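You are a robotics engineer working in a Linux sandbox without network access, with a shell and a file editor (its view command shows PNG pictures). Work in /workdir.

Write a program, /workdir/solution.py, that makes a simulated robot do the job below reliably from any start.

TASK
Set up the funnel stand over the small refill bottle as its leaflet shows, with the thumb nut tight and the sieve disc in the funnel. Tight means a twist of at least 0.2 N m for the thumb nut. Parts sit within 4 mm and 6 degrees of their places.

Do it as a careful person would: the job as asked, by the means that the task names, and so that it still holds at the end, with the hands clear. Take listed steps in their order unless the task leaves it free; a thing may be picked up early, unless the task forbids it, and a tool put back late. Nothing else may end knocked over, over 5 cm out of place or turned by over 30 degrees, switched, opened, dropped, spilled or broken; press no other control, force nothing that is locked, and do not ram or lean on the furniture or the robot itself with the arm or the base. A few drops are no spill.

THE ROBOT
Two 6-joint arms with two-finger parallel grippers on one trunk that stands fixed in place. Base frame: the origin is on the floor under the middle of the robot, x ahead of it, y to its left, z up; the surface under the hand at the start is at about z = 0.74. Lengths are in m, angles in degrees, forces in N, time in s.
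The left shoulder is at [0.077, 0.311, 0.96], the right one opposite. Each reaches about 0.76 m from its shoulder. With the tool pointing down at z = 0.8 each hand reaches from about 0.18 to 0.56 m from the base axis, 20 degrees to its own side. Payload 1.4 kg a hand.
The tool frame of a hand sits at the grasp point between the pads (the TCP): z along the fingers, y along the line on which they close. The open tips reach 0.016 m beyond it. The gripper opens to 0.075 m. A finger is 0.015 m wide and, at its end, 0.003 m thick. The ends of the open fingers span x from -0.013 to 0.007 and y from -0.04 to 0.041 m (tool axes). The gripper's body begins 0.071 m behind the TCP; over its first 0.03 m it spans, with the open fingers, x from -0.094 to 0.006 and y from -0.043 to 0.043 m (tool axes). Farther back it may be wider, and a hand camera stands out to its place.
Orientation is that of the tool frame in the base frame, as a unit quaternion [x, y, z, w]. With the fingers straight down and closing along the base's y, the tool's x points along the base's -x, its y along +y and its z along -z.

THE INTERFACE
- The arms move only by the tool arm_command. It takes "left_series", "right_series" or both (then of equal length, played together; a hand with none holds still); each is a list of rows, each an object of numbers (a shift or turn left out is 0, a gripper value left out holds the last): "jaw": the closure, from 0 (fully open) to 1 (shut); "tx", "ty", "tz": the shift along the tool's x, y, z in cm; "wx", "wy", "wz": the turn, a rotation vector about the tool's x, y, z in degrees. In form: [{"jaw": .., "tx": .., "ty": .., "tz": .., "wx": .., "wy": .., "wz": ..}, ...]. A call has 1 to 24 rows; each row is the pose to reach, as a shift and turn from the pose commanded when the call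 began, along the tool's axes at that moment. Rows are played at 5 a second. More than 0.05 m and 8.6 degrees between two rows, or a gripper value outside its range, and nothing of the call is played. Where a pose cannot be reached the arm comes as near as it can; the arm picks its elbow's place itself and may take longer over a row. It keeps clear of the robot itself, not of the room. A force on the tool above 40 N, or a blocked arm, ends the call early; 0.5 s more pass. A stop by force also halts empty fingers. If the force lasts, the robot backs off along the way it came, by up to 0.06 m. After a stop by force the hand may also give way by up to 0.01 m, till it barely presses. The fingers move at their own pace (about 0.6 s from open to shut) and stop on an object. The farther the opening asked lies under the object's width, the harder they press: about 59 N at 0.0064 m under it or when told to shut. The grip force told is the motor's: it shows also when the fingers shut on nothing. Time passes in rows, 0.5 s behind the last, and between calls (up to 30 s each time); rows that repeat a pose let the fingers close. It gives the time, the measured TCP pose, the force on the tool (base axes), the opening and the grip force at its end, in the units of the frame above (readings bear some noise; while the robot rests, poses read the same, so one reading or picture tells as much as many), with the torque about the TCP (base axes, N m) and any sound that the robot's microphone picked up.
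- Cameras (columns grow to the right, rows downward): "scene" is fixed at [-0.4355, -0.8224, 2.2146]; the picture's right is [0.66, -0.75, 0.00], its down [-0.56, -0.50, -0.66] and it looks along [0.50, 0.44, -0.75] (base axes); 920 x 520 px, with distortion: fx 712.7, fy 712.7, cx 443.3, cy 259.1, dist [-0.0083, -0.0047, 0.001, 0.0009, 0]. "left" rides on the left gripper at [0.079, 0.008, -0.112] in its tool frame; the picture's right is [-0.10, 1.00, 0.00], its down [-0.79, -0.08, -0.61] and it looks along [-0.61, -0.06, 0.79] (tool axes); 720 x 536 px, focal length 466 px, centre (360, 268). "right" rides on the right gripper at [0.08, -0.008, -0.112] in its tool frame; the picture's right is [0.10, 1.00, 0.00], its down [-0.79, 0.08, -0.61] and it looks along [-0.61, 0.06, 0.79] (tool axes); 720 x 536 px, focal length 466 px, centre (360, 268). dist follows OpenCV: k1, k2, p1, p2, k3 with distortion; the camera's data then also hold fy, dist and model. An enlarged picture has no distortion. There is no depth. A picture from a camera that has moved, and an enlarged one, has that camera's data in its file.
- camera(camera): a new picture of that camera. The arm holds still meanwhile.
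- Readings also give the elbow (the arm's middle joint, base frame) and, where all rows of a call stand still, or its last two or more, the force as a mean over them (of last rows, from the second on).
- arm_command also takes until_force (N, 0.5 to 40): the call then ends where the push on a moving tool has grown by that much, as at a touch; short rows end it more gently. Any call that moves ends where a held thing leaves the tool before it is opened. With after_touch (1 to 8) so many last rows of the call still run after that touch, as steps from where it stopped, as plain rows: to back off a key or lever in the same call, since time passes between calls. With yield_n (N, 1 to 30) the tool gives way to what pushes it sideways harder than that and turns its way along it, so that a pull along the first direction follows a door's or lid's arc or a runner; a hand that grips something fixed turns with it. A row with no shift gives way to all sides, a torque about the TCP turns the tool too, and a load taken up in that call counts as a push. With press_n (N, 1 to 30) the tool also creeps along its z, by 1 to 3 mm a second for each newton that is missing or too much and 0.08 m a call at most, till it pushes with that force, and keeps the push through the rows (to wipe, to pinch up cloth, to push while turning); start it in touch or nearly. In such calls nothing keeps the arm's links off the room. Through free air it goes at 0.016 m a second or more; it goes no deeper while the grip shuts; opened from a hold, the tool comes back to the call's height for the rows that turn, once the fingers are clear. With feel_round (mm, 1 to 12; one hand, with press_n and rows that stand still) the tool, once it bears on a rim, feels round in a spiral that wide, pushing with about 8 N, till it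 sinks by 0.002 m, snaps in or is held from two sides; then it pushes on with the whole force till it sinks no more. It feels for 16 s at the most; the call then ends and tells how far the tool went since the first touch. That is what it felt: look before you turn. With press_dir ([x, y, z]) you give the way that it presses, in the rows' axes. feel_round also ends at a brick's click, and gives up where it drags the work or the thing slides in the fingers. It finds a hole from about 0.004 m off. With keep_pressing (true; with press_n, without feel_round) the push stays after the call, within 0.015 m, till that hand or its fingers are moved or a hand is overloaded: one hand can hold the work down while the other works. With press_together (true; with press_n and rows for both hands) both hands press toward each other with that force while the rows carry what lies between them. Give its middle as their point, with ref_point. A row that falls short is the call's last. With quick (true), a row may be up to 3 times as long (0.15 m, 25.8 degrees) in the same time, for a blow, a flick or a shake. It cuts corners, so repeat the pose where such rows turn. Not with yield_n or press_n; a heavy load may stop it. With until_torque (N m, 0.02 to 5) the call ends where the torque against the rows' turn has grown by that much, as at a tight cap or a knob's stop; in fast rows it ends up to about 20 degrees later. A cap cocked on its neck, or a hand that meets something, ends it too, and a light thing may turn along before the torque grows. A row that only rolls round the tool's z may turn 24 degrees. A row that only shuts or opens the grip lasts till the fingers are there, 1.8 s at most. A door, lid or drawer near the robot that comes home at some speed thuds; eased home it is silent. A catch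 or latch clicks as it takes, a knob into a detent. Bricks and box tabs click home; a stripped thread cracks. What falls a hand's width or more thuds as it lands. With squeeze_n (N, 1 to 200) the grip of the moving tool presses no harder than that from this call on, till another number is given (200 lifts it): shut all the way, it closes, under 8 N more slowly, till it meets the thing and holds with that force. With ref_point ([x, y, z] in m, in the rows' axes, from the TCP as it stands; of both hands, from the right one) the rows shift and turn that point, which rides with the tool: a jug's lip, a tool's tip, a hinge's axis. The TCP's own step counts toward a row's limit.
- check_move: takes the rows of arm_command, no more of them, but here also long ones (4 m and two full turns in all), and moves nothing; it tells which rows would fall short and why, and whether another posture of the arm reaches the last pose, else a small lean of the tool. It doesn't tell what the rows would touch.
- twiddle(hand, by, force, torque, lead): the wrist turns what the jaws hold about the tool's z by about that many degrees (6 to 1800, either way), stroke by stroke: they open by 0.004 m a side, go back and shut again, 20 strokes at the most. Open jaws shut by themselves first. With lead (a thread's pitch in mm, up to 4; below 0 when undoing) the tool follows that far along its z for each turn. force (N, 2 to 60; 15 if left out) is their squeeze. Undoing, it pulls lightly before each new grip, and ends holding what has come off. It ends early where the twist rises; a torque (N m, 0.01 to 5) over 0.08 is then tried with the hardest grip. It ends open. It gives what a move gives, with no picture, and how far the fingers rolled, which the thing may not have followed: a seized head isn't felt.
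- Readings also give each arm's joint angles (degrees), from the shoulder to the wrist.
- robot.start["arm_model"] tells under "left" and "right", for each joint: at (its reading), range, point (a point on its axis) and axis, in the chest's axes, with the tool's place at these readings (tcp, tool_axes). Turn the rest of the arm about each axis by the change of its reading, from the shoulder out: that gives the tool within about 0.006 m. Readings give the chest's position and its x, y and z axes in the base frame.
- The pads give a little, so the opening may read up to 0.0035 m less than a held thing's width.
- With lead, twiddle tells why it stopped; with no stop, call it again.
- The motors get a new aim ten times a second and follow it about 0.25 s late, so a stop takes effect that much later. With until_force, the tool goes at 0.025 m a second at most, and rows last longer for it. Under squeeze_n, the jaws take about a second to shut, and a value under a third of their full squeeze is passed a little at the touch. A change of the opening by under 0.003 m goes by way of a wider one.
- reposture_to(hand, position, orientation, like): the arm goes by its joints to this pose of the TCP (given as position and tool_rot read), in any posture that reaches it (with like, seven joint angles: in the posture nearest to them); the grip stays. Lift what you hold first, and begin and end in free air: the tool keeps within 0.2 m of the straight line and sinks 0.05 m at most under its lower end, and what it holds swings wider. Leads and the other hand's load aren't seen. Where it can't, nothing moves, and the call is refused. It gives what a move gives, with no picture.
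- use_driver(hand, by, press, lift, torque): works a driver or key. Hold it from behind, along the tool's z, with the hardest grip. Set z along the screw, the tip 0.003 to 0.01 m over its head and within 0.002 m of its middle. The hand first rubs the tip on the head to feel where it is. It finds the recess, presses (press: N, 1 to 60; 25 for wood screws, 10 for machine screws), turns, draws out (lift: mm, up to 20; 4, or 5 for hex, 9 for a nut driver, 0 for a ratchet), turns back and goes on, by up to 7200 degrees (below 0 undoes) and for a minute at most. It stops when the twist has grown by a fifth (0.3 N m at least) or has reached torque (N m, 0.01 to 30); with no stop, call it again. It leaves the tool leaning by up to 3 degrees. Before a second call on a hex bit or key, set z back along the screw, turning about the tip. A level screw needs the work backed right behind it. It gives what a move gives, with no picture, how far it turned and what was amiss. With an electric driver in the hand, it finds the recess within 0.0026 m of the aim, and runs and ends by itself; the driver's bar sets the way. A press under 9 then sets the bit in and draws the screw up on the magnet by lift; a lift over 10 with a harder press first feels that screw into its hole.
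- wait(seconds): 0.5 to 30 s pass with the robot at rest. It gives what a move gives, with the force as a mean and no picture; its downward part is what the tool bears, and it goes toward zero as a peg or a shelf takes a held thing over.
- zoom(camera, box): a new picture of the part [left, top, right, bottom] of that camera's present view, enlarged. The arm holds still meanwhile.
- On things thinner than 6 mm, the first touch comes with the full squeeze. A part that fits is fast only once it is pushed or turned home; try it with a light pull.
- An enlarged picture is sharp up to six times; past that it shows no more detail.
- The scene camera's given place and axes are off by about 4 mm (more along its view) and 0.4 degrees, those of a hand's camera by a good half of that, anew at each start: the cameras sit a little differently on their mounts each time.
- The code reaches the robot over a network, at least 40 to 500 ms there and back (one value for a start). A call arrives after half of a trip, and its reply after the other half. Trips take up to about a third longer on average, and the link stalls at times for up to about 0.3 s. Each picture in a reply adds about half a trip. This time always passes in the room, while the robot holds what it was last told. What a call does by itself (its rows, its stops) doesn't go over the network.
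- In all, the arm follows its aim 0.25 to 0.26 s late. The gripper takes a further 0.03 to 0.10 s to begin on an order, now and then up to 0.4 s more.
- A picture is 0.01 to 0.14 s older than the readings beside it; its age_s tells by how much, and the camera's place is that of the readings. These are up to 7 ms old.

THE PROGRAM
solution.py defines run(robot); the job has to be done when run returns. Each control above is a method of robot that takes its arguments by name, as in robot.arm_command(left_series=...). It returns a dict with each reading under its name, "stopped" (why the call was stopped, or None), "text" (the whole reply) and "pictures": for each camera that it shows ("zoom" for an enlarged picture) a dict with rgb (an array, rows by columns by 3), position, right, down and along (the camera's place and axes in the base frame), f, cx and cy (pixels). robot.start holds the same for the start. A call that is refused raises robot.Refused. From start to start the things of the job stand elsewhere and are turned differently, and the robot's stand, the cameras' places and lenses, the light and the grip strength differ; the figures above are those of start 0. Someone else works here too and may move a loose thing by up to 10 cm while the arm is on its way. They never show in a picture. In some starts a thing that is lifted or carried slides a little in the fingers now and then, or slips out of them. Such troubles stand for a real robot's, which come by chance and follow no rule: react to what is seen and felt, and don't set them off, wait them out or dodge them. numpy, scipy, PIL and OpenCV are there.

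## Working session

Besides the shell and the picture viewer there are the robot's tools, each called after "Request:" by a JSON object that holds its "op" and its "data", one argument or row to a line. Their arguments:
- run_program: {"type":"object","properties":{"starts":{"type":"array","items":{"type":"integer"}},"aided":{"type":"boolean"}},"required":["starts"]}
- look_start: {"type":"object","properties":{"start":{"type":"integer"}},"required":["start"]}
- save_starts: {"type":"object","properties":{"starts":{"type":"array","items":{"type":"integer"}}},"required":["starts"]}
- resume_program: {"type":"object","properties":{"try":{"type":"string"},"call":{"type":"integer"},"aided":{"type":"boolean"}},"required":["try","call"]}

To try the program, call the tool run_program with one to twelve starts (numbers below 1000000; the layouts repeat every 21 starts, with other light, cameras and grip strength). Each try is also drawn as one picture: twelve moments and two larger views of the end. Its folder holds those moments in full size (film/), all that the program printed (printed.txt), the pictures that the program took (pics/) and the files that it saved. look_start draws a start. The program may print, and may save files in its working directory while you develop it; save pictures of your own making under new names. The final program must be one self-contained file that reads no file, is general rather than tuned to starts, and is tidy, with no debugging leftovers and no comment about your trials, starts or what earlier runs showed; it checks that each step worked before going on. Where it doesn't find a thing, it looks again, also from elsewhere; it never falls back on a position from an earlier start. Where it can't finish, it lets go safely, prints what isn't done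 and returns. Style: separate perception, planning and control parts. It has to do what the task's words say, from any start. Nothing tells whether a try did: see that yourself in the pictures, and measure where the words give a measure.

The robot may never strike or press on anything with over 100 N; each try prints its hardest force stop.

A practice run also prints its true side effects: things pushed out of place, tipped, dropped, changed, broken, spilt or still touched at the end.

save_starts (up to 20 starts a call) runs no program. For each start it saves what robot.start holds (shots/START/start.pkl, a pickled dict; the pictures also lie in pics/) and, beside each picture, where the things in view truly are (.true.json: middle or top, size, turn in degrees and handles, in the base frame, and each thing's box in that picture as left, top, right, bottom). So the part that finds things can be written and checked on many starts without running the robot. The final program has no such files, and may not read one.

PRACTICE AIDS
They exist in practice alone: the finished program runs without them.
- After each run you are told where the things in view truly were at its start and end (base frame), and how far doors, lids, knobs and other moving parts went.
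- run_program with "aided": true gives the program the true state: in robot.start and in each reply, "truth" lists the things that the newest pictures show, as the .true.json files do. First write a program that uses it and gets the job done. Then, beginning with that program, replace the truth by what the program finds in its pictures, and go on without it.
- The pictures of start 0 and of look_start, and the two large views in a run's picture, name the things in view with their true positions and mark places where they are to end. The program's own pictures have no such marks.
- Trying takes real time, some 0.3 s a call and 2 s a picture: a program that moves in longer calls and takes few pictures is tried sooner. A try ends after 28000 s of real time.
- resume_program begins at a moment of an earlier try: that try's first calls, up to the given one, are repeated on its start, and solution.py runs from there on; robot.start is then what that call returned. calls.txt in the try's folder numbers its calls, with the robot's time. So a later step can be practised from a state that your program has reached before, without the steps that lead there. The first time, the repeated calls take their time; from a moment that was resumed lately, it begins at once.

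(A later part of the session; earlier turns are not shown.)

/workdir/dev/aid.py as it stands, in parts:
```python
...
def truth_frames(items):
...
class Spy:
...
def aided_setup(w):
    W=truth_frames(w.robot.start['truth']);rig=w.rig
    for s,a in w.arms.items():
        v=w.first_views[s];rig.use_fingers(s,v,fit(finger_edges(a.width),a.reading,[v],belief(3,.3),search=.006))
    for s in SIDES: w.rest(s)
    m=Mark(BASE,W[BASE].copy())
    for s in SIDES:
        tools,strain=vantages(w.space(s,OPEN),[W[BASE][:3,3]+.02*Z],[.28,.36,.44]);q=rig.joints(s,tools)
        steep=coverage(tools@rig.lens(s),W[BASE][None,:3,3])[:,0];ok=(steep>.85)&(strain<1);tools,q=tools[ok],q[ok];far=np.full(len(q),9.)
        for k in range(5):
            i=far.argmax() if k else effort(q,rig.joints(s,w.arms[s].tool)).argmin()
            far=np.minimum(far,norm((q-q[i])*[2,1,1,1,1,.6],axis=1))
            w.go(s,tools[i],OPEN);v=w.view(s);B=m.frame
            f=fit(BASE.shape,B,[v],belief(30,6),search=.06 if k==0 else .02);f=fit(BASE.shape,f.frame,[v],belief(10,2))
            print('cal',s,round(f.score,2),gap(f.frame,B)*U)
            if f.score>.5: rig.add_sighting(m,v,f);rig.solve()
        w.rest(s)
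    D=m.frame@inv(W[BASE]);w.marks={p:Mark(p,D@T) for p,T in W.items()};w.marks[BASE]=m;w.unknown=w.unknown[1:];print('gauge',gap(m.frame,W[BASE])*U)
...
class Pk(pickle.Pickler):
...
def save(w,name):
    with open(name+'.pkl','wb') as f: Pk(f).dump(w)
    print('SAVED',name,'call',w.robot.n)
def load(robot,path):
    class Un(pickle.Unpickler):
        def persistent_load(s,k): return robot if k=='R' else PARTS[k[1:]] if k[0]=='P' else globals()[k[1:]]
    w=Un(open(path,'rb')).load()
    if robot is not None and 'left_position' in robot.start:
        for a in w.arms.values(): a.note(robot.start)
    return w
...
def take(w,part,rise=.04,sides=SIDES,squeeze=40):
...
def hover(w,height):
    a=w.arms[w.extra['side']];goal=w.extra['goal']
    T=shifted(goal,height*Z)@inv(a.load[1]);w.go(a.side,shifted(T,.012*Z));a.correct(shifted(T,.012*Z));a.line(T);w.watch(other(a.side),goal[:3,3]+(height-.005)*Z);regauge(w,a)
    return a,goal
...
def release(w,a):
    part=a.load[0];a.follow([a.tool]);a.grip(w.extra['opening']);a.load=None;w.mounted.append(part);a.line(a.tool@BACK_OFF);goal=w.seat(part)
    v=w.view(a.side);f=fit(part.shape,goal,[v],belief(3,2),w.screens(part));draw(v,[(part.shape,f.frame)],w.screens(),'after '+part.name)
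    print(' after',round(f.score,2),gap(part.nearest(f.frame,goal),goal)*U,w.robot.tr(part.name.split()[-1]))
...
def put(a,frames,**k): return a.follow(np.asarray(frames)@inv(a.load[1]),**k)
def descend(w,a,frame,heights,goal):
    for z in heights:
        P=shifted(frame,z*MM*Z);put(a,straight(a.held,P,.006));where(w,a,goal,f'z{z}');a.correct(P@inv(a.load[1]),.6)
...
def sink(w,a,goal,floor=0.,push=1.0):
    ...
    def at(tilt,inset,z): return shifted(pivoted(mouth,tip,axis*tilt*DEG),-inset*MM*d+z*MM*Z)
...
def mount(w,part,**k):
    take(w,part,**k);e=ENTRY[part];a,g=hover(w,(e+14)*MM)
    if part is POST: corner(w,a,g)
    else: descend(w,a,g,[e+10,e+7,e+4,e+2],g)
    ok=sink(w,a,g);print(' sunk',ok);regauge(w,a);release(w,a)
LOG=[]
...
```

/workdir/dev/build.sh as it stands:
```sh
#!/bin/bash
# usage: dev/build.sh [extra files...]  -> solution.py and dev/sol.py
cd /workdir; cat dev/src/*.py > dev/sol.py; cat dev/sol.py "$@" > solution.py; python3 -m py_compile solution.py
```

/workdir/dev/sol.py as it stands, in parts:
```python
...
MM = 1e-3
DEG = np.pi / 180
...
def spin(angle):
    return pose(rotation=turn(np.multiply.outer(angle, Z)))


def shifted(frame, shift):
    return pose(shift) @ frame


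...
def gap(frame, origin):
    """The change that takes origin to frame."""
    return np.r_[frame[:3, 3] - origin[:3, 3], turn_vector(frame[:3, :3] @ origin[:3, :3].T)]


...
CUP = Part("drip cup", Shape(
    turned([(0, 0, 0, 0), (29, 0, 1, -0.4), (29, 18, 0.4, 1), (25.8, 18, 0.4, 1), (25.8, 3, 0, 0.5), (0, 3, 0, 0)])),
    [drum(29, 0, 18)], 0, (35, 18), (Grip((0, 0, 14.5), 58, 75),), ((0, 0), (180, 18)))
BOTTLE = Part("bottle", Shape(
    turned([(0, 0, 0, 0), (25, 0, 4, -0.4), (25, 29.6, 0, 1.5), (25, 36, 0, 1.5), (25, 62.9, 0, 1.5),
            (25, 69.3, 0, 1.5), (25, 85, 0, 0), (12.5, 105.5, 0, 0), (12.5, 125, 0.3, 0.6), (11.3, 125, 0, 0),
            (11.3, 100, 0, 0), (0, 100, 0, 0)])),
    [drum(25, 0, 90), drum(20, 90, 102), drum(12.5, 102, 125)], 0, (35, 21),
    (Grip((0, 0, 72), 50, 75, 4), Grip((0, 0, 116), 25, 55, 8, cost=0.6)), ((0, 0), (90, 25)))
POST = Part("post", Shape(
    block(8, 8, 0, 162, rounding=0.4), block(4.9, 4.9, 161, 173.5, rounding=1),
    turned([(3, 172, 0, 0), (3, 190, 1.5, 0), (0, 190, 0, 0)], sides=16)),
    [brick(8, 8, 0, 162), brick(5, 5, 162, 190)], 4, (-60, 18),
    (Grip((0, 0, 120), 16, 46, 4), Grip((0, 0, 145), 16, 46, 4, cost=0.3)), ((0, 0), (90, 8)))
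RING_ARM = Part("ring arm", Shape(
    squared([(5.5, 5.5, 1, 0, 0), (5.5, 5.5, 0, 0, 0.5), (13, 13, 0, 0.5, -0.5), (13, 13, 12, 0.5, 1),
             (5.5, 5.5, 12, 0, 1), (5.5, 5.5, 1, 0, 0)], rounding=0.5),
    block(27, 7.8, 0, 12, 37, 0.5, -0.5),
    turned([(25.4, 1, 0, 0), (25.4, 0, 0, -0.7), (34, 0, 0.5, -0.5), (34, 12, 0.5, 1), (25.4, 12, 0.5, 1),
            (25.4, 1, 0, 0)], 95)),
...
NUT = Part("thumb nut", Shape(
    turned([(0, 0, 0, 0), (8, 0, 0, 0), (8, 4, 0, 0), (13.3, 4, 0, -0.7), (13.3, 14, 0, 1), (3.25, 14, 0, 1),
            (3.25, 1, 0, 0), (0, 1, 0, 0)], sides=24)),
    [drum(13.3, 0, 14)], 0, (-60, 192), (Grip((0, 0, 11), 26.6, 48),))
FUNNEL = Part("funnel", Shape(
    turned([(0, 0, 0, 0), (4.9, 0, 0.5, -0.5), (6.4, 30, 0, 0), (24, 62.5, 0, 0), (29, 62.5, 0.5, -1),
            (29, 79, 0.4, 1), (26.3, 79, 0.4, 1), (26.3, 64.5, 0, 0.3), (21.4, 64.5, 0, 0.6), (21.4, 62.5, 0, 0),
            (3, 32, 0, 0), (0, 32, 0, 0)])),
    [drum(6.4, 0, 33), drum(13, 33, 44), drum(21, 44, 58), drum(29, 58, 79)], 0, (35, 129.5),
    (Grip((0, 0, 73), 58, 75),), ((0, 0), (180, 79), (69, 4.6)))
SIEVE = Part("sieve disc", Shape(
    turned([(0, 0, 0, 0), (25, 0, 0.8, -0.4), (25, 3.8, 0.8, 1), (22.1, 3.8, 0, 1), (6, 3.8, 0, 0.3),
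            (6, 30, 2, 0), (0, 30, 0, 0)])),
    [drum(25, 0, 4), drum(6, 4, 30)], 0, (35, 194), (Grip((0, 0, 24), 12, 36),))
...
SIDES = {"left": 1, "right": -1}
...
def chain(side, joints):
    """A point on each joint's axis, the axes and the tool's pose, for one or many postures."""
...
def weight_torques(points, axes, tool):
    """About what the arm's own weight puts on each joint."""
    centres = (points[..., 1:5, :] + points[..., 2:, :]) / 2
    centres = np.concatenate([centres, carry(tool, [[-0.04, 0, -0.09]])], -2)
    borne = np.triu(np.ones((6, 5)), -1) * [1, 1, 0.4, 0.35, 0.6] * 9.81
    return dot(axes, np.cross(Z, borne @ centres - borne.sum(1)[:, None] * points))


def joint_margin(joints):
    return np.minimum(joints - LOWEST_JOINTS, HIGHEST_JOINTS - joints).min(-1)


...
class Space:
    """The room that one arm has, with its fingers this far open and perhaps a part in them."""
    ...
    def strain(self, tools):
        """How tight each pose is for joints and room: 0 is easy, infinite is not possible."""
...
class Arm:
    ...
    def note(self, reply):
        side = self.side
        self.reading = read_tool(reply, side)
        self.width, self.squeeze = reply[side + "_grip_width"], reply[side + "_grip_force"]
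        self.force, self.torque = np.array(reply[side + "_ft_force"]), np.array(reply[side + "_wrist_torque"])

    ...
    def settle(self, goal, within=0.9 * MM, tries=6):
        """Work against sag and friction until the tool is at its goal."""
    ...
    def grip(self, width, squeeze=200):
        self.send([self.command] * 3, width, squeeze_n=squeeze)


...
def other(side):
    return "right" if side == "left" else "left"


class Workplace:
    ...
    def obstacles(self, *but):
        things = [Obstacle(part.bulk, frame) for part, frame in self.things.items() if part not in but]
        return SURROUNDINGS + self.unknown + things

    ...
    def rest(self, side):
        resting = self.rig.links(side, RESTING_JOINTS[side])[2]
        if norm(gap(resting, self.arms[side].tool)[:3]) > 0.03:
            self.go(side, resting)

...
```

```bash
cd /workdir && cat runs/024_start20/printed.txt | cut -c1-200 | sed -n '1,3p;18,200p'
```

```text
0 119 open [-0.58  0.18 -0.24] shut [-0.97 -0.02 -0.31] end [0.64 1.77 4.03] M -0.04 0.02 25.2 
1 204 open [-0.32  0.34  0.21] shut [-0.62  0.38  0.33] end [1.94 1.42 4.65] M 0.05 0.07 25.2 
2 289 open [-0.11 -0.18  1.31] shut [-0.27  0.41  1.33] end [2.54 1.16 5.48] M -0.01 0.06 25.6 
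17 1556 open [ 0.33 -0.36  0.76] shut [-0.57 -0.2   0.77] end [1.14 1.64 1.06] M -0.01 0.04 25.4 
18 1640 open [0.14 0.83 0.99] shut [-0.69  0.26 -0.39] end [1.15 2.05 0.25] M -0.01 0.03 25.6 
19 1725 open [-0.47  0.48  0.31] shut [-0.2   0.87  0.69] end [2.99 1.09 0.68] M 0.03 0.02 25.7 
20 1809 open [-0.08  0.66 -0.07] shut [-0.16  0.85 -0.06] end [ 2.33  0.85 -0.14] M -0.05 0.05 25.2 
21 1894 open [-0.87  0.69  0.46] shut [-0.99  0.91  0.68] end [2.4  2.5  0.06] M 0.0 0.07 25.3 nut:[0.469, 0.01, 0.94] y-25.0 t0 arm:[0.469, -0.048, 0.924] y-91.0 t3
22 1978 open [ 0.    1.14 -0.52] shut [-0.33  1.18 -0.51] end [ 2.25  0.74 -1.13] M -0.02 0.06 25.4 nut:[0.469, 0.009, 0.94] y-109.0 t1 arm:[0.469, -0.049, 0.925] y-90.0 t2
23 2063 open [-0.77  0.38 -1.09] shut [-0.27 -0.09 -1.04] end [ 1.08  2.06 -2.06] M -0.05 0.1 25.4 nut:[0.469, 0.009, 0.94] y166.0 t0 arm:[0.47, -0.049, 0.926] y-89.0 t1
55 [-0.23  0.8  -2.19  0.13  0.29 55.93] M [-0.11  0.02  0.04] 25.8 nut 162.0 arm -88.0 2 post -90.0 [] 
50 [-0.13  0.92 -2.16  0.17  0.12 50.78] M [-0.17  0.06  0.01] 25.8 nut 157.0 arm -88.0 2 post -90.0 [] 
45 [-0.02  1.3  -2.2   0.34  0.17 45.66] M [-0.28  0.08  0.06] 25.8 nut 152.0 arm -88.0 2 post -90.0 [] 
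40 [ 0.48  1.07 -2.24  0.33  0.18 40.94] M [-0.21  0.1   0.05] 25.8 nut 147.0 arm -88.0 1 post -90.0 [] 
35 [ 0.64  1.04 -2.18  0.38  0.06 36.17] M [-0.27  0.1   0.06] 25.8 nut 142.0 arm -88.0 1 post -90.0 [] 
30 [ 0.68  1.29 -2.31  0.35  0.15 30.76] M [-0.17  0.04  0.04] 25.8 nut 137.0 arm -88.0 1 post -90.0 [] 
25 [ 0.83  1.03 -2.43  0.31  0.04 26.01] M [-0.08  0.    0.15] 25.8 nut 132.0 arm -89.0 1 post -90.0 [] 
20 [ 1.15  1.11 -2.54  0.3   0.24 21.12] M [ 0.03 -0.03  0.08] 25.8 nut 127.0 arm -89.0 1 post -90.0 [] 
15 [ 1.42  1.22 -2.53  0.43  0.06 15.96] M [-0.1  -0.03  0.11] 25.8 nut 122.0 arm -89.0 1 post -90.0 [] 
10 [ 0.87  1.4  -2.83  0.36  0.12 11.06] M [ 0.03 -0.1   0.06] 25.8 nut 117.0 arm -89.0 1 post -90.0 [] 
5 [ 1.5   1.87 -2.6   0.35  0.17  5.98] M [ 0.09 -0.04  0.04] 25.8 nut 112.0 arm -89.0 1 post -90.0 [] 
0 [ 1.37  1.98 -2.56  0.34 -0.1   0.69] M [0.03 0.06 0.06] 25.8 nut 107.0 arm -89.0 1 post -90.0 [] 
-5 [ 1.82  1.82 -2.52  0.4   0.17 -4.17] M [ 0.07 -0.05  0.1 ] 25.8 nut 102.0 arm -89.0 1 post -90.0 [] 
-10 [ 1.71  2.26 -2.66  0.37  0.14 -9.41] M [ 0.06 -0.07  0.07] 25.8 nut 97.0 arm -90.0 1 post -91.0 [] 
-15 [  1.56   2.27  -2.6    0.26   0.04 -14.3 ] M [ 0.1  -0.05  0.05] 25.8 nut 92.0 arm -90.0 0 post -91.0 [] 
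-20 [  2.19   1.91  -2.53   0.27   0.13 -19.28] M [ 0.13 -0.02  0.05] 25.8 nut 87.0 arm -90.0 0 post -91.0 [] 
-25 [  2.12   1.73  -2.44   0.39  -0.06 -24.48] M [ 0.12 -0.06  0.06] 25.8 nut 82.0 arm -89.0 0 post -90.0 [] 
24 2148 open [0.12 0.9  0.1 ] shut [-0.1   0.37 -1.4 ] end [ 2.12  1.73 -2.44] M -0.02 0.06 25.8 nut:[0.469, 0.01, 0.94] y82.0 t0 arm:[0.47, -0.048, 0.927] y-89.0 t0
55 [-1.66  0.84 -1.34 -0.16  0.06 55.67] M [-0.15  0.09  0.04] 25.6 nut 78.0 arm -89.0 1 post -90.0 [] 
50 [-1.52  1.34 -0.89  0.12 -0.11 50.63] M [-0.22  0.11  0.1 ] 25.6 nut 73.0 arm -89.0 1 post -90.0 [] 
45 [-0.98  0.91 -1.52  0.28 -0.04 46.1 ] M [-0.11  0.04  0.05] 25.6 nut 69.0 arm -89.0 1 post -90.0 [] 
40 [-0.46  1.55 -1.26  0.23  0.06 40.9 ] M [-0.12  0.06  0.11] 25.6 nut 63.0 arm -89.0 0 post -90.0 [] 
35 [-0.42  1.16 -1.29  0.34 -0.12 36.45] M [-0.06  0.02  0.14] 25.6 nut 59.0 arm -89.0 1 post -90.0 [] 
30 [-0.12  1.86 -1.34  0.15 -0.16 31.2 ] M [-0.19  0.07  0.12] 25.6 nut 54.0 arm -90.0 0 post -91.0 [] 
25 [ 0.1   2.02 -1.55  0.15 -0.29 26.83] M [-0.17  0.05  0.16] 25.6 nut 50.0 arm -90.0 0 post -91.0 [] 
20 [ 0.84  1.89 -1.64  0.26 -0.45 22.08] M [-0.08 -0.15  0.26] 25.6 nut 45.0 arm -91.0 0 post -92.0 [] 
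15 [ 0.94  2.51 -1.74  0.19 -0.43 17.12] M [ 0.05 -0.13  0.27] 25.6 nut 40.0 arm -91.0 0 post -92.0 [] 
10 [ 0.56  3.5  -1.95  0.12 -0.14 12.59] M [ 0.06 -0.08  0.43] 25.6 nut 36.0 arm -91.0 0 post -92.0 [] 
5 [ 1.4   2.33 -1.61  0.12 -0.46  8.07] M [-0.01 -0.04  0.39] 25.6 nut 31.0 arm -91.0 0 post -92.0 [] 
0 [ 2.4   1.57 -1.67 -0.08 -0.61  2.97] M [-0.01 -0.13  0.43] 25.2 nut 29.0 arm -91.0 0 post -92.0 [] 
-5 [ 1.75  1.77 -1.63  0.12 -0.29 -1.99] M [ 0.03 -0.06  0.4 ] 25.1 nut 28.0 arm -91.0 0 post -92.0 [] 
-10 [ 2.03  1.84 -1.59 -0.   -0.19 -6.55] M [ 0.   -0.11  0.51] 25.1 nut 24.0 arm -91.0 0 post -92.0 [] 
-15 [  1.23   2.95  -1.45  -0.19  -0.16 -11.22] M [ 0.16 -0.02  0.58] 25.1 nut 20.0 arm -91.0 0 post -92.0 [] 
-20 [  1.51   2.7   -1.57  -0.17  -0.13 -16.2 ] M [ 0.11 -0.04  0.66] 25.1 nut 15.0 arm -91.0 0 post -92.0 [] 
-25 [  1.9    2.37  -1.7   -0.35  -0.07 -20.87] M [ 0.16 -0.14  0.76] 25.2 nut 12.0 arm -91.0 0 post -92.0 [] 
nut:[0.47, 0.01, 0.94] y12.0 t0 arm:[0.47, -0.048, 0.927] y-90.0 t0 post:[0.47, 0.01, 0.853] y-91.0 t0
```

```bash
cd /workdir
python - <<'EOF'
p='/workdir/dev/aid.py';s=open(p).read()
s=s.replace("W=truth_frames(w.robot.start['truth']);rig=w.rig","W=layout_of(w.robot.start['truth']);rig=w.rig")
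s+='''
def layout_of(truth):
    W=truth_frames(truth);L=[truth_frames(v.values()) for v in json.load(open('/workdir/layouts.json')).values()]
    best=min(L,key=lambda V:np.mean([norm(V[p][:3,3]-W[p][:3,3]) for p in W if p in V]));return {**best,**W}
def screw(w):
    take(w,NUT);a,g=hover(w,.03);descend(w,a,g,[26,23,20,18],g);sink(w,a,g,floor=8)
    th=np.arange(-180,181,5);w.rest(other(a.side))
    sp=Space(w.rig,a.side,w.obstacles(POST,RING_ARM),.04);st=sp.strain(g@spin(th*DEG)@inv(a.load[1]))
    hi=lo=0
    while st[th==hi+5][0]<.4 and hi<90: hi+=5
    while st[th==lo-5][0]<.4 and lo>-90: lo-=5
    print('range',hi,lo)
    z=gap(a.held,g)[2];at=lambda t,z:shifted(g,z*Z)@spin(t*DEG);now=0;total=0;TAG[0]='nut'
    for k in range(50):
        if k:
            put(a,[at(now,z)]);a.grip(.038,200)
            put(a,[at(t,z) for t in np.linspace(now,hi,int((hi-now)/8)+2)[1:]]);a.settle(at(hi,z)@inv(a.load[1]),.0015,3);a.grip(0,200);now=hi
        st=put(a,[at(t,z) for t in np.linspace(now,lo,int((now-lo)/7)+2)[1:]]+[at(lo,z)]*2,push=-1.0*Z,until_torque=.38)
        e=gap(a.held,g)*U;total+=now-e[5];z-=(now-e[5])/360*MM;now=e[5]
        print(k,round(total),'end',e,'M',a.torque[2],round(a.width*1e3,1),st or '')
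        if st: a.note(w.robot.wait(seconds=.5));print(a.torque)
        if a.torque[2]>.35: break
    w.extra['opening']=.042;release(w,a);TAG[0]=''
'''
open(p,'w').write(s)
EOF
cat > dev/exp025.py <<'EOF'
def run(robot):
    robot=Spy(robot);w=Workplace(robot);aided_setup(w)
    mount(w,CUP);mount(w,BOTTLE);mount(w,POST,rise=.045,squeeze=200)
    mount(w,RING_ARM,squeeze=200);screw(w);save(w,'s5')
    mount(w,FUNNEL);mount(w,SIEVE)
    for s in SIDES: w.rest(s)
    pickle.dump(LOG,open('log.pkl','wb'))
EOF
dev/build.sh dev/aid.py dev/exp025.py
```

```text
(no output)
```

Request:
{"op": "run_program", "data": {
  "starts": [1],
  "aided": true
}}

```text
start 1: the program crashed; ended at 349 s after 139 calls; force stops 0; side effects: none; picture: runs/025_start1/film.png
truly, at the start (base frame, m): drip cup middle [0.292, 0.0, 0.749], turned 112.0 degrees; small refill bottle middle [0.27, -0.125, 0.802], turned 117.0 degrees; square post middle [0.512, 0.251, 0.849], turned -83.0 degrees; ring arm middle [0.294, 0.173, 0.746], turned -111.0 degrees; small orange funnel middle [0.364, 0.249, 0.779], turned 73.0 degrees; sieve disc middle [0.406, -0.206, 0.755], turned -53.0 degrees; thumb nut middle [0.597, 0.166, 0.747], turned -99.0 degrees; funnel stand base middle [0.47, 0.0, 0.774], turned -90.0 degrees; funnel holder middle [0.506, 0.3, 0.78], turned -83.0 degrees
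truly, at the end (base frame, m): drip cup middle [0.47, -0.034, 0.767], turned 45.0 degrees; small refill bottle middle [0.471, -0.033, 0.823], turned -180.0 degrees; square post middle [0.469, 0.068, 0.896], turned -90.0 degrees; ring arm middle [0.294, 0.173, 0.746], turned -111.0 degrees; small orange funnel middle [0.364, 0.249, 0.779], turned 73.0 degrees; sieve disc middle [0.406, -0.206, 0.755], turned -53.0 degrees; thumb nut middle [0.597, 0.166, 0.747], turned -99.0 degrees; funnel stand base middle [0.47, 0.0, 0.774], turned -90.0 degrees; funnel stand leaflet middle [0.723, -0.091, 0.873], turned -92.0 degrees; funnel holder middle [0.506, 0.3, 0.78], turned -83.0 degrees
.   -20.    10.78] F [ 7.6 -3.7  1.3] post:[0.478, 0.051, 0.903] y-90.0 t7
  straight: foot [  7.5  -10.48  51.21  -1.41  -1.97   0.17] lead [ 20.   -20.    10.78] F [ 2.  -3.   0.3] post:[0.474, 0.05, 0.903] y-90.0 t2
  sink0: foot [ 0.16 -3.85 50.1  -0.95 -1.14  0.16] lead [ 20.   -20.    10.78] F [ 6.3 -4.5  7.6] post:[0.468, 0.056, 0.903] y-90.0 t1
  sink0: foot [-2.1  -3.   50.59 -0.73 -0.81  0.21] lead [ 20.   -20.    10.78] F [ 3.  -3.3  5.2] post:[0.467, 0.057, 0.903] y-90.0 t1
  sink1: foot [-1.55 -1.86 50.69 -0.56 -0.68 -0.1 ] lead [ 20.   -20.    10.78] F [-0.8 -0.2 -2.4] post:[0.468, 0.059, 0.903] y-90.0 t1
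  sink2: foot [-2.93 -1.19 50.89 -0.44 -0.45 -0.08] lead [ 20.   -20.    10.78] F [ 0.6 -1.7 -0.4] post:[0.467, 0.06, 0.903] y-90.0 t1
  sink3: foot [-0.56  0.75 51.51 -0.59 -0.68  0.01] lead [ 20.   -20.    10.78] F [ 7.6 -5.5  0.8] post:[0.468, 0.06, 0.903] y-90.0 t1
 sunk False
   gauge left rec 0.93/0.11 held 0.84/0.77 [-1.44 -1.82  0.7   0.08 -0.15  0.26]
   gauge right rec 0.73/0.21 held 0.87/0.42 [-1.65 -4.84  0.27  0.43  0.32  0.09]
   gauge scene rec 0.72/0.25 held 0.00/0.00 [0. 0. 0. 0. 0. 0.]
 gauged [-0.4  -1.8  -0.36  0.12  0.05  0.09] sd 1.2 | from seat [-0.96 -1.05 51.15 -0.47 -0.62  0.1 ] post:[0.468, 0.06, 0.903] y-90.0 t1
 after 0.34 [-0.2  -0.47  0.23 -3.78 -0.31  0.45] post:[0.469, 0.068, 0.896] y-90.0 t5
Traceback (most recent call last):
  File "solution.py", line 1343, in run
    mount(w,RING_ARM,squeeze=200);screw(w);save(w,'s5')
    ~~~~~^^^^^^^^^^^^^^^^^^^^^^^^
  File "solution.py", line 1304, in mount
    take(w,part,**k);e=ENTRY[part];a,g=hover(w,(e+14)*MM)
    ~~~~^^^^^^^^^^^^
  File "solution.py", line 1239, in take
    a=w.arms[t.side];w.rest(other(t.side));print(part.name,t.side,t.grip.point,round(np.arcsin(-(t.goal@t.hold)[2,0])/DEG),round(t.cost,2))
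                     ~~~~~~^^^^^^^^^^^^^^^
  File "solution.py", line 1119, in rest
    self.go(side, resting)
    ~~~~~~~^^^^^^^^^^^^^^^
  File "solution.py", line 1113, in go
    return arm.travel(route, width)
           ~~~~~~~~~~^^^^^^^^^^^^^^
  File "solution.py", line 1020, in travel
    raise Setback(f"the {self.side} arm did not get through ({stopped or 'it fell short'})")
<run_path>.Setback: the left arm did not get through (it fell short)
```

```bash
cd /workdir && grep -v "gauge [lrs]" runs/025_start1/printed.txt | cut -c1-190 | head -64; cat > tmp/p25.py <<'EOF'
import pickle,numpy as np,sys
sys.path.insert(0,'dev');from vis import *;from sol import *
np.set_printoptions(precision=1,suppress=True,linewidth=200)
L=pickle.load(open('runs/025_start1/log.pkl','rb'))
for x in L: 
    if x['side']=='left': print(x['t'],x['load'],len(x['cs']),np.degrees(x['cs'][-1]),'err',np.degrees(x['q']-x['cs'][-1]),x['stop'] or '', 'minmargin',np.degrees(joint_margin(x['cs']).min()).round(1))
EOF
python tmp/p25.py
```

```text
cal left 0.73 [ 4.61 -2.34 -2.34  0.9  -1.3  -1.48]
cal left 0.78 [ 1.99  2.45  2.72 -0.41  0.34  0.2 ]
cal left 0.76 [ 1.33 -2.03  2.64 -0.08 -0.06  0.01]
cal left 0.81 [ 1.22  3.16 -0.85 -0.33 -0.01  0.03]
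cal left 0.73 [ 0.02 -1.01 -3.43 -0.39  0.12 -0.33]
cal right 0.69 [-8.09 16.46 -0.52  0.43  0.69  3.98]
cal right 0.72 [-0.32  1.57 -0.18  0.2   0.81  0.05]
cal right 0.74 [ 0.14 -1.26  0.53  0.22 -0.02 -0.11]
cal right 0.8 [ 1.21 -1.49 -0.35  0.31 -0.24 -0.02]
cal right 0.74 [-0.13  1.86 -2.09 -0.43  0.03  0.09]
gauge [ 7.26 -1.16  0.    0.    0.   -0.22]
drip cup right (0, 0, 14.5) 22 0.13
 seen 0.59 1.0 [-1.66  0.57  1.76  0.31  0.17 -0.03]
  at miss [ 0.61 -0.4  -0.51 -0.02  0.07 -0.05] lead [ 0.87 -0.89  1.11] F [-0.3 -0.3 -0.2] M [ 0.03 -0.04  0.03] w 75.0 0.1
 held 0.6 0.88 [-0.32 -0.72  1.32  0.2  -0.82 -0.09] 0.0561
 gauged [ 0.36  3.14 -0.79 -0.37 -0.49 -0.01] sd 0.38 | from seat [-0.13  2.71 16.75 -0.55  0.01 -0.06] cup:[0.47, -0.033, 0.783] y45.0 t1
  z14: foot [-1.49 -0.79 12.87  0.12  0.43 -0.23] lead [ 0.29 -2.25 -2.16] F [1.6 1.5 1.5] cup:[0.471, -0.037, 0.779] y45.0 t1
  z11: foot [-1.75 -0.03  9.21  0.16  0.28 -0.23] lead [ 0.26 -1.33 -1.51] F [1.6 0.7 0.5] cup:[0.47, -0.037, 0.775] y45.0 t1
  z8: foot [-1.55  0.43  8.51  0.17  0.27 -0.23] lead [ 0.71 -0.46 -0.46] F [-2.  -0.5  1.1] cup:[0.47, -0.037, 0.775] y45.0 t1
  z6: foot [-0.33 -1.2   5.94  0.21  0.13 -0.22] lead [ 1.34  0.17 -0.78] F [2.9 4.1 0. ] cup:[0.471, -0.036, 0.772] y45.0 t1
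  sink0: foot [-0.46  0.07  0.73 -0.11 -0.14  0.03] lead [ 0.77  0.7  -0.75] F [ 1.7 -0.2  2.1] cup:[0.471, -0.036, 0.767] y45.0 t0
 sunk True
 gauged [ 0.87 -0.43 -0.88  0.15  0.09 -0.02] sd 0.34 | from seat [ 0.58 -0.8  -0.15  0.21 -0.07  0.02] cup:[0.471, -0.036, 0.767] y45.0 t0
 after 0.78 [ 0.81 -3.76  2.23  1.04 -0.83 -0.  ] cup:[0.471, -0.036, 0.767] y45.0 t0
bottle left (0, 0, 72) 22 0.13
 seen 0.82 1.0 [-0.76 -0.75  1.95 -0.57 -0.36 -0.23]
  at miss [ 0.16 -0.38  0.24 -0.03 -0.06  0.07] lead [ 0.88  0.21 -2.72] F [-1.   2.1  0.7] M [-0.05 -0.03  0.02] w 74.8 0.0
 held 0.62 0.82 [-0.01 -0.51  1.63 -0.49  0.13  0.2 ] 0.046
 gauged [-0.64 -1.59 -2.27  0.16  0.62 -0.01] sd 0.6 | from seat [-0.42 -1.58 27.7   0.28  0.67  0.  ] bottle:[0.472, -0.038, 0.851] y180.0 t1
  z25: foot [-1.93 -2.1  18.02 -0.79  0.86  0.13] lead [ 2.16  1.1  -0.47] F [ 3.8 -2.3  0. ] bottle:[0.469, -0.036, 0.841] y180.0 t1
  z22: foot [ 0.75 -0.74 19.95  0.13  0.26  0.06] lead [2.87 0.82 3.69] F [10.  -7.2  0. ] bottle:[0.471, -0.036, 0.843] y-180.0 t0
  z19: foot [-1.12  0.6  18.4  -0.07  0.26  0.28] lead [3.24 1.59 4.91] F [ 0.8 -1.4  0. ] bottle:[0.471, -0.035, 0.842] y-180.0 t0
  z17: foot [-0.63  0.29 17.59  0.01  0.19  0.2 ] lead [2.96 1.05 5.26] F [ 4.9 -3.5  0.7] bottle:[0.471, -0.035, 0.841] y-180.0 t0
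  sink0: foot [-3.72  0.23 10.03 -0.16  0.36  0.34] lead [2.87 0.79 4.9 ] F [ 6.4 -5.9  4.9] bottle:[0.47, -0.033, 0.834] y-180.0 t0
  sink0: foot [-3.08  0.13  0.24 -0.09  0.27  0.35] lead [2.87 0.79 4.9 ] F [ 1.3 -0.5 -0.2] bottle:[0.471, -0.033, 0.824] y-180.0 t0
 sunk True
 gauged [ 0.43 -0.96 -0.01  0.38  0.18 -0.03] sd 0.59 | from seat [-0.23  2.06  0.23  0.62  0.33  0.31] bottle:[0.471, -0.033, 0.824] y-180.0 t0
 after 0.81 [ 0.94  4.23  2.33 -0.21 -0.75 -0.  ] bottle:[0.471, -0.033, 0.823] y-180.0 t0
post left (0, 0, 145) 22 0.41
 seen 0.88 0.79 [-1.51  3.7   1.02  0.33  0.07  0.19]
  at miss [-0.16 -0.06 -0.66  0.04  0.13  0.07] lead [0.84 1.16 0.25] F [-5.  -0.1 -2.2] M [-0.05 -0.07  0.01] w 45.7 0.0
 held 0.78 0.7 [ 1.15  0.17 -1.59 -0.16 -0.31  0.  ] 0.0155
 gauged [-1.81 -0.7  -0.54  0.14  0.09  0.22] sd 1.36 | from seat [-3.46  0.63 59.14  0.58  0.6   0.02] post:[0.468, 0.06, 0.911] y-90.0 t1
  z16: foot [-13.6    8.78  58.16   5.75   5.77  -0.16] lead [ 1.22 -1.47  4.01] F [ 7.4 -4.6  1.5] post:[0.467, 0.06, 0.909] y-90.0 t8
  z12: foot [-13.24   9.7   54.42   6.2    5.77  -0.07] lead [ 9.65 -7.06  9.46] F [11.2 -6.4  0.9] post:[0.467, 0.06, 0.905] y-90.0 t9
  z8: foot [-12.04   8.9   56.11   5.98   5.54  -0.12] lead [ 17.86 -12.51  14.81] F [-0.4  1.  -2. ] post:[0.468, 0.06, 0.907] y-90.0 t8
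  z5: foot [-10.17   7.56  59.51   5.75   5.2   -0.17] lead [ 20.   -17.82  16.68] F [-1.4  1.5 -1.4] post:[0.469, 0.059, 0.911] y-90.0 t8
  z2: foot [-10.17   7.56  59.51   5.75   5.2   -0.17] lead [ 20.   -20.    14.63] F [-1.3  0.8 -1. ] post:[0.469, 0.059, 0.911] y-90.0 t8
  down: foot [-8.66  4.26 51.15  5.67  5.32  0.28] lead [ 20.   -20.    10.78] F [-4.9  3.9 -2.7] post:[0.471, 0.056, 0.903] y-90.0 t8
  corner: foot [ 1.36 -1.68 52.06  5.09  3.82  0.26] lead [ 20.   -20.    10.78] F [ 7.6 -3.7  1.3] post:[0.478, 0.051, 0.903] y-90.0 t7
  straight: foot [  7.5  -10.48  51.21  -1.41  -1.97   0.17] lead [ 20.   -20.    10.78] F [ 2.  -3.   0.3] post:[0.474, 0.05, 0.903] y-90.0 t2
  sink0: foot [ 0.16 -3.85 50.1  -0.95 -1.14  0.16] lead [ 20.   -20.    10.78] F [ 6.3 -4.5  7.6] post:[0.468, 0.056, 0.903] y-90.0 t1
  sink0: foot [-2.1  -3.   50.59 -0.73 -0.81  0.21] lead [ 20.   -20.    10.78] F [ 3.  -3.3  5.2] post:[0.467, 0.057, 0.903] y-90.0 t1
  sink1: foot [-1.55 -1.86 50.69 -0.56 -0.68 -0.1 ] lead [ 20.   -20.    10.78] F [-0.8 -0.2 -2.4] post:[0.468, 0.059, 0.903] y-90.0 t1
  sink2: foot [-2.93 -1.19 50.89 -0.44 -0.45 -0.08] lead [ 20.   -20.    10.78] F [ 0.6 -1.7 -0.4] post:[0.467, 0.06, 0.903] y-90.0 t1
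  sink3: foot [-0.56  0.75 51.51 -0.59 -0.68  0.01] lead [ 20.   -20.    10.78] F [ 7.6 -5.5  0.8] post:[0.468, 0.06, 0.903] y-90.0 t1
 sunk False
 gauged [-0.4  -1.8  -0.36  0.12  0.05  0.09] sd 1.2 | from seat [-0.96 -1.05 51.15 -0.47 -0.62  0.1 ] post:[0.468, 0.06, 0.903] y-90.0 t1
 after 0.34 [-0.2  -0.47  0.23 -3.78 -0.31  0.45] post:[0.469, 0.068, 0.896] y-90.0 t5
Traceback (most recent call last):
4.2 None 16 [ 25. -12.  98.  72.   0.  -0.] err [-0.1  0.6 -0.7  0.7  0.  -0.1]  minmargin 5.1
18.4 None 17 [ -8.8   5.9 100.3  59.2 -28.4  12. ] err [ 0.2 -0.2 -0.   0.2  0.2 -0. ]  minmargin 16.2
25.2 None 24 [-55.9   8.3  95.9  59.4  29.   70.1] err [ 0.3  0.2 -0.3  0.5 -0.2 -0.3]  minmargin 24.7
28.4 None 11 [-72.2   9.2 104.   52.2  45.3  83.5] err [ 0.   0.3 -0.7  0.8 -0.3 -0.2]  minmargin 28.8
35.2 None 24 [-62.8   3.2  98.7  56.8  31.6 -18.2] err [-0.2  0.4 -0.  -0.   0.1  0.3]  minmargin 31.2
41.0 None 24 [-60.6  -1.7 108.8  49.4  23.4 -91.1] err [ 0.5  0.1 -0.4  0.4 -0.4 -0.1]  minmargin 23.6
42.3 None 1 [-60.6  -1.7 108.8  49.4  23.4 -91.1] err [ 0.3  0.2 -0.4  0.4 -0.4 -0.1]  minmargin 26.9
49.1 None 24 [-54.1  24.3  70.4  71.1  21.   29.5] err [-0.2 -0.3  0.2  0.1  0.  -0.5]  minmargin 16.9
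53.0 None 14 [-49.9  41.9  50.7  79.6  19.6 112.1] err [-0.   0.1 -1.   0.7  0.  -0.5]  minmargin 5.9
59.8 None 24 [-21.1   8.6  74.4  78.  -15.3 -15.2] err [-0.1  0.4 -0.4  0.2  0.2  0.3]  minmargin 7.8
65.6 None 24 [  -3.9  -12.2  108.6   55.7  -37.6 -102.1] err [ 0.1 -0.5 -0.6  1.  -0.   0.3]  minmargin 10.1
68.2 None 8 [  -6.1  -10.8  126.3   35.   -36.6 -104.5] err [ 0.1 -0.1 -0.8  0.6 -0.   0.3]  minmargin 13.5
74.6 None 22 [ 25. -12.  98.  72.   0.  -0.] err [ 0.2  0.3  0.3 -0.2 -0.5 -0.1]  minmargin 16.0
170.7 None 24 [-19.9   0.1 123.7  23.  -23.9  34. ] err [ 0.3 -0.3  0.2 -0.1 -0.1 -0. ]  minmargin 18.3
205.8 None 24 [-48.8  34.2  78.9  54.9 -22.1  68.8] err [ 0.2 -1.   1.3 -0.8 -0.1 -0.3]  minmargin 33.1
208.7 None 9 [-58.5  45.7  63.9  65.5 -21.5  80.3] err [ 0.4 -0.5  0.8 -0.7 -0.2  0. ]  minmargin 22.5
211.1 None 3 [-60.5  46.9  69.9  56.8 -21.4  78.1] err [ 0.3 -0.2 -0.5  0.2 -0.3 -0. ]  minmargin 25.9
212.8 None 3 [-61.7  48.8  71.7  53.2 -21.   77.1] err [ 0.2 -0.3 -0.3  0.3 -0.4  0.2]  minmargin 32.4
214.0 None 1 [-61.7  48.8  71.7  53.1 -20.9  76.9] err [ 0.1 -0.6  0.1 -0.  -0.3  0. ]  minmargin 34.9
215.2 None 1 [-61.6  49.   71.3  53.3 -20.9  77.1] err [ 0.  -0.6  0.4 -0.2 -0.3 -0.1]  minmargin 34.7
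216.4 None 1 [-61.5  49.1  71.1  53.5 -21.   77.2] err [-0.  -0.6  0.6 -0.4 -0.2 -0.2]  minmargin 34.5
217.7 None 1 [-61.5  49.1  70.8  53.7 -21.   77.3] err [-0.  -0.6  0.5 -0.3 -0.2 -0.3]  minmargin 34.3
220.8 None 3 [-61.5  49.1  70.8  53.7 -21.   77.3] err [ 0.1 -0.5  0.3 -0.  -0.2 -0. ]  minmargin 34.3
222.4 None 3 [-61.4  46.7  65.9  61.1 -21.   77.3] err [ 0.   0.2  0.3 -0.1 -0.1 -0.1]  minmargin 26.9
228.7 bottle 20 [-38.2  55.2  46.3  59.7 -12.8  36.2] err [-0.2 -0.6  1.1 -0.6 -0.3  0.2]  minmargin 9.3
229.9 bottle 1 [-38.   55.8  48.   57.6 -12.5  36. ] err [-0.2 -0.3  0.3 -0.  -0.2  0.1]  minmargin 28.0
238.7 bottle 1 [-38.   54.5  50.9  55.4 -12.2  36.1] err [-0.2  0.8 -0.1  0.3 -0.3 -0. ]  minmargin 30.9
239.9 bottle 1 [-38.   53.8  52.2  54.2 -12.2  36.2] err [-0.4  0.5  0.2 -0.1  0.  -0.2]  minmargin 32.2
241.1 bottle 1 [-37.8  53.6  52.8  53.7 -12.4  36.3] err [-0.2  0.7 -0.1  0.3  0.  -0.2]  minmargin 32.8
242.3 bottle 1 [-37.9  53.5  53.4  53.  -12.5  36.4] err [-0.3  0.7 -0.3  0.5  0.2 -0.3]  minmargin 33.4
245.4 bottle 10 [-37.9  54.3  56.3  50.2 -12.5  36.5] err [-0.  -0.2 -1.3  1.8  0.1 -0.3]  minmargin 33.9
248.4 bottle 10 [-37.9  54.4  56.9  49.5 -12.5  36.5] err [-0.1 -0.1 -0.2  0.3  0.2 -0.4]  minmargin 35.2
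252.2 bottle 1 [-37.7  53.7  57.   49.5 -12.5  36.4] err [-0.2  0.6 -0.4  0.6  0.1 -0.2]  minmargin 37.0
254.0 bottle 3 [-37.7  53.7  57.   49.5 -12.5  36.4] err [-0.   0.3  0.2  0.1  0.  -0.2]  minmargin 37.0
255.8 None 4 [-35.8  46.5  57.1  56.7 -13.1  38.1] err [-0.2  0.   1.4 -0.9  0.5 -0.3]  minmargin 31.3
267.4 None 24 [ -8.5  25.4  74.   58.2   6.7 -12.8] err [ 0.1  0.5 -0.3  0.5 -0.4  0.5]  minmargin 19.5
269.1 None 3 [ -8.5  25.1  79.1  53.5   6.7 -12.8] err [ 0.1  0.6 -0.5  0.6 -0.3  0.4]  minmargin 32.2
271.5 None 3 [ -7.8  28.9  81.6  47.2   6.8 -12.3] err [-0.  -0.6  0.3 -0.1  0.  -0. ]  minmargin 36.3
273.2 None 3 [ -7.5  31.9  81.9  44.3   6.6 -12. ] err [-0.1 -0.8  1.1 -0.7  0.1 -0.2]  minmargin 41.8
274.4 None 1 [ -7.5  32.   81.3  44.8   6.6 -11.9] err [-0.3 -0.5  0.8 -0.7  0.2 -0.2]  minmargin 43.2
275.6 None 1 [ -7.3  31.8  81.4  44.8   6.5 -11.8] err [-0.2 -0.4  0.8 -0.7  0.3 -0.3]  minmargin 43.2
276.8 None 1 [ -7.3  31.7  81.4  44.9   6.4 -11.8] err [-0.3 -0.3  0.8 -0.6  0.3 -0.3]  minmargin 43.1
278.9 None 3 [ -7.3  31.7  81.4  44.9   6.4 -11.8] err [-0.   0.   0.1  0.1 -0.2 -0.2]  minmargin 43.1
280.7 None 4 [ -7.3  30.8  72.6  54.6   6.4 -11.7] err [ 0.1  0.8  0.5 -0.2 -0.1 -0.2]  minmargin 33.4
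286.8 post 21 [-32.2  39.5  50.5  70.4  11.9 -28.9] err [ 0.2  0.2  0.4  0.1 -0.5  0.1]  minmargin 12.0
288.0 post 1 [-32.5  38.4  54.2  66.9  12.4 -29. ] err [ 0.2  0.8  0.4  0.2 -0.4  0.3]  minmargin 21.1
297.5 post 2 [-33.6  61.1  13.8  94.5  14.7 -29.4] err [ 0.4 -4.7  9.7 -6.2 -0.9  0.4]  minmargin -6.5
298.7 post 3 [-33.7  61.7  13.8  95.   14.9 -29.5] err [ 0.3 -5.4 10.9 -7.5 -0.8  0.4]  minmargin -7.0
299.9 post 3 [-33.7  62.3  13.8  95.4  15.  -29.6] err [ 0.4 -6.  10.5 -7.8 -0.9  0.6]  minmargin -7.4
301.2 post 2 [-34.   62.8  13.8  96.1  15.1 -30.1] err [ 0.7 -5.4  7.3 -6.9 -1.   1.1]  minmargin -8.1
302.4 post 2 [-34.2  63.6  13.8  96.7  15.1 -30.4] err [ 0.9 -6.2  7.3 -7.6 -1.1  1.4]  minmargin -8.7
304.4 post 5 [-34.3  64.8  13.8  96.3  15.1 -30.6] err [ 0.8 -7.2  9.  -8.8 -1.   1. ]  minmargin -8.5
307.2 post 8 [-34.4  64.7  13.8  93.6  14.7 -31.1] err [ 0.8 -5.2  5.1 -5.7 -0.3  1.4]  minmargin -8.3
310.4 post 11 [-33.1  62.1  13.8  87.8  12.7 -30.1] err [  0.6 -25.3  47.3 -27.8  -0.9   0.8]  minmargin -6.2
313.5 post 10 [-33.1  63.   13.8  88.6  13.  -29.8] err [  0.8 -27.2  48.9 -28.3  -1.3   0.8]  minmargin -6.2
316.5 post 10 [-33.1  61.9  16.2  87.2  13.  -29.8] err [  0.8 -26.   46.  -26.3  -1.3   0.7]  minmargin -6.2
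321.5 post 20 [-33.1  61.8  13.8  89.8  13.  -29.8] err [  0.9 -25.5  47.9 -28.5  -1.3   1.1]  minmargin -6.2
326.6 post 20 [-33.1  61.8  13.8  89.8  13.  -29.8] err [  0.9 -25.5  47.7 -28.1  -1.4   1.1]  minmargin -6.2
331.6 post 20 [-33.1  61.8  13.8  89.8  13.  -29.8] err [  1.2 -25.7  48.  -28.5  -1.4   1.4]  minmargin -6.2
335.4 post 1 [-33.   60.8  13.8  89.1  12.9 -29.7] err [  1.  -26.6  50.1 -29.1  -1.5   1.1]  minmargin -6.2
337.2 post 3 [-33.   60.8  13.8  89.1  12.9 -29.7] err [  0.9 -26.6  50.1 -29.1  -1.4   1.1]  minmargin -6.2
339.1 None 4 [-34.5  53.6  13.8  95.3  13.3 -31.2] err [  0.7 -25.8  46.3 -27.1  -1.    1.3]  minmargin -7.3
```

```bash
cd /workdir && cat > tmp/fric.py <<'EOF'
import pickle,numpy as np,sys,glob
sys.path.insert(0,'dev');from sol import *
from scipy.optimize import least_squares
np.set_printoptions(precision=2,suppress=True,linewidth=200)
for run,tmax in [(r,float(t)) for r,t in (a.split(':') for a in sys.argv[1:])]:
  L=pickle.load(open(glob.glob(f'runs/{run}*/log.pkl')[0],'rb'))
  for side in SIDES:
    l=[x for x in L if x['side']==side and x['t']<tmax and x['load'] in (None,'drip cup','sieve disc') and not x['stop']]
    if len(l)<10: continue
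    print(run,side,len(l))
    for j in range(6):
        def res(p):
            out=[]
            for x in l:
                q=np.degrees(x['before'][j]);tg=weight_torques(*chain(side,x['cs'][-1]))[j];sag=p[1]+p[2]*tg;b=abs(p[0]+p[3]*abs(tg))
                for c in np.degrees(x['cs'][:,j]): q=np.clip(q,c+sag-b,c+sag+b)
                out.append(q-np.degrees(x['q'][j]))
            return np.r_[out,p[2]*.5,p[3]*.5]
        r=least_squares(res,[.3,0,0,0],loss='soft_l1',f_scale=.2)
        print('  j',j,'b,sag,sag/Nm,b/Nm',r.x,'rms',r.fun[:-2].std().round(2),'raw',np.degrees([x['q'][j]-x['cs'][-1][j] for x in l]).std().round(2),'tg',np.mean([weight_torques(*chain(side,x['cs'][-1]))[j] for x in l]).round(1))
EOF
python tmp/fric.py 025:290
```

```text
025 left 34
  j 0 b,sag,sag/Nm,b/Nm [0.17 0.06 0.   0.  ] rms 0.12 raw 0.19 tg 0.0
  j 1 b,sag,sag/Nm,b/Nm [ 0.18  0.28 -0.04  0.02] rms 0.25 raw 0.45 tg 7.7
  j 2 b,sag,sag/Nm,b/Nm [ 0.3  -0.11  0.03  0.02] rms 0.49 raw 0.6 tg 4.8
  j 3 b,sag,sag/Nm,b/Nm [ 0.23 -0.01  0.08  0.28] rms 0.39 raw 0.5 tg 0.4
  j 4 b,sag,sag/Nm,b/Nm [ 0.23 -0.06  0.24 -0.21] rms 0.15 raw 0.24 tg 0.0
  j 5 b,sag,sag/Nm,b/Nm [0.23 0.03 0.02 0.  ] rms 0.15 raw 0.24 tg 0.0
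025 right 37
  j 0 b,sag,sag/Nm,b/Nm [0.12 0.06 0.   0.  ] rms 0.15 raw 0.18 tg 0.0
  j 1 b,sag,sag/Nm,b/Nm [ 0.29 -0.25  0.05  0.02] rms 0.2 raw 0.37 tg 7.1
  j 2 b,sag,sag/Nm,b/Nm [ 0.48  0.3  -0.06 -0.07] rms 0.25 raw 0.3 tg 4.5
  j 3 b,sag,sag/Nm,b/Nm [ 0.37 -0.14  0.34 -0.33] rms 0.29 raw 0.42 tg 0.3
  j 4 b,sag,sag/Nm,b/Nm [ 0.12 -0.05 -0.03  0.1 ] rms 0.12 raw 0.17 tg -0.1
  j 5 b,sag,sag/Nm,b/Nm [ 0.1   0.13 -0.   -0.  ] rms 0.21 raw 0.23 tg -0.0
```

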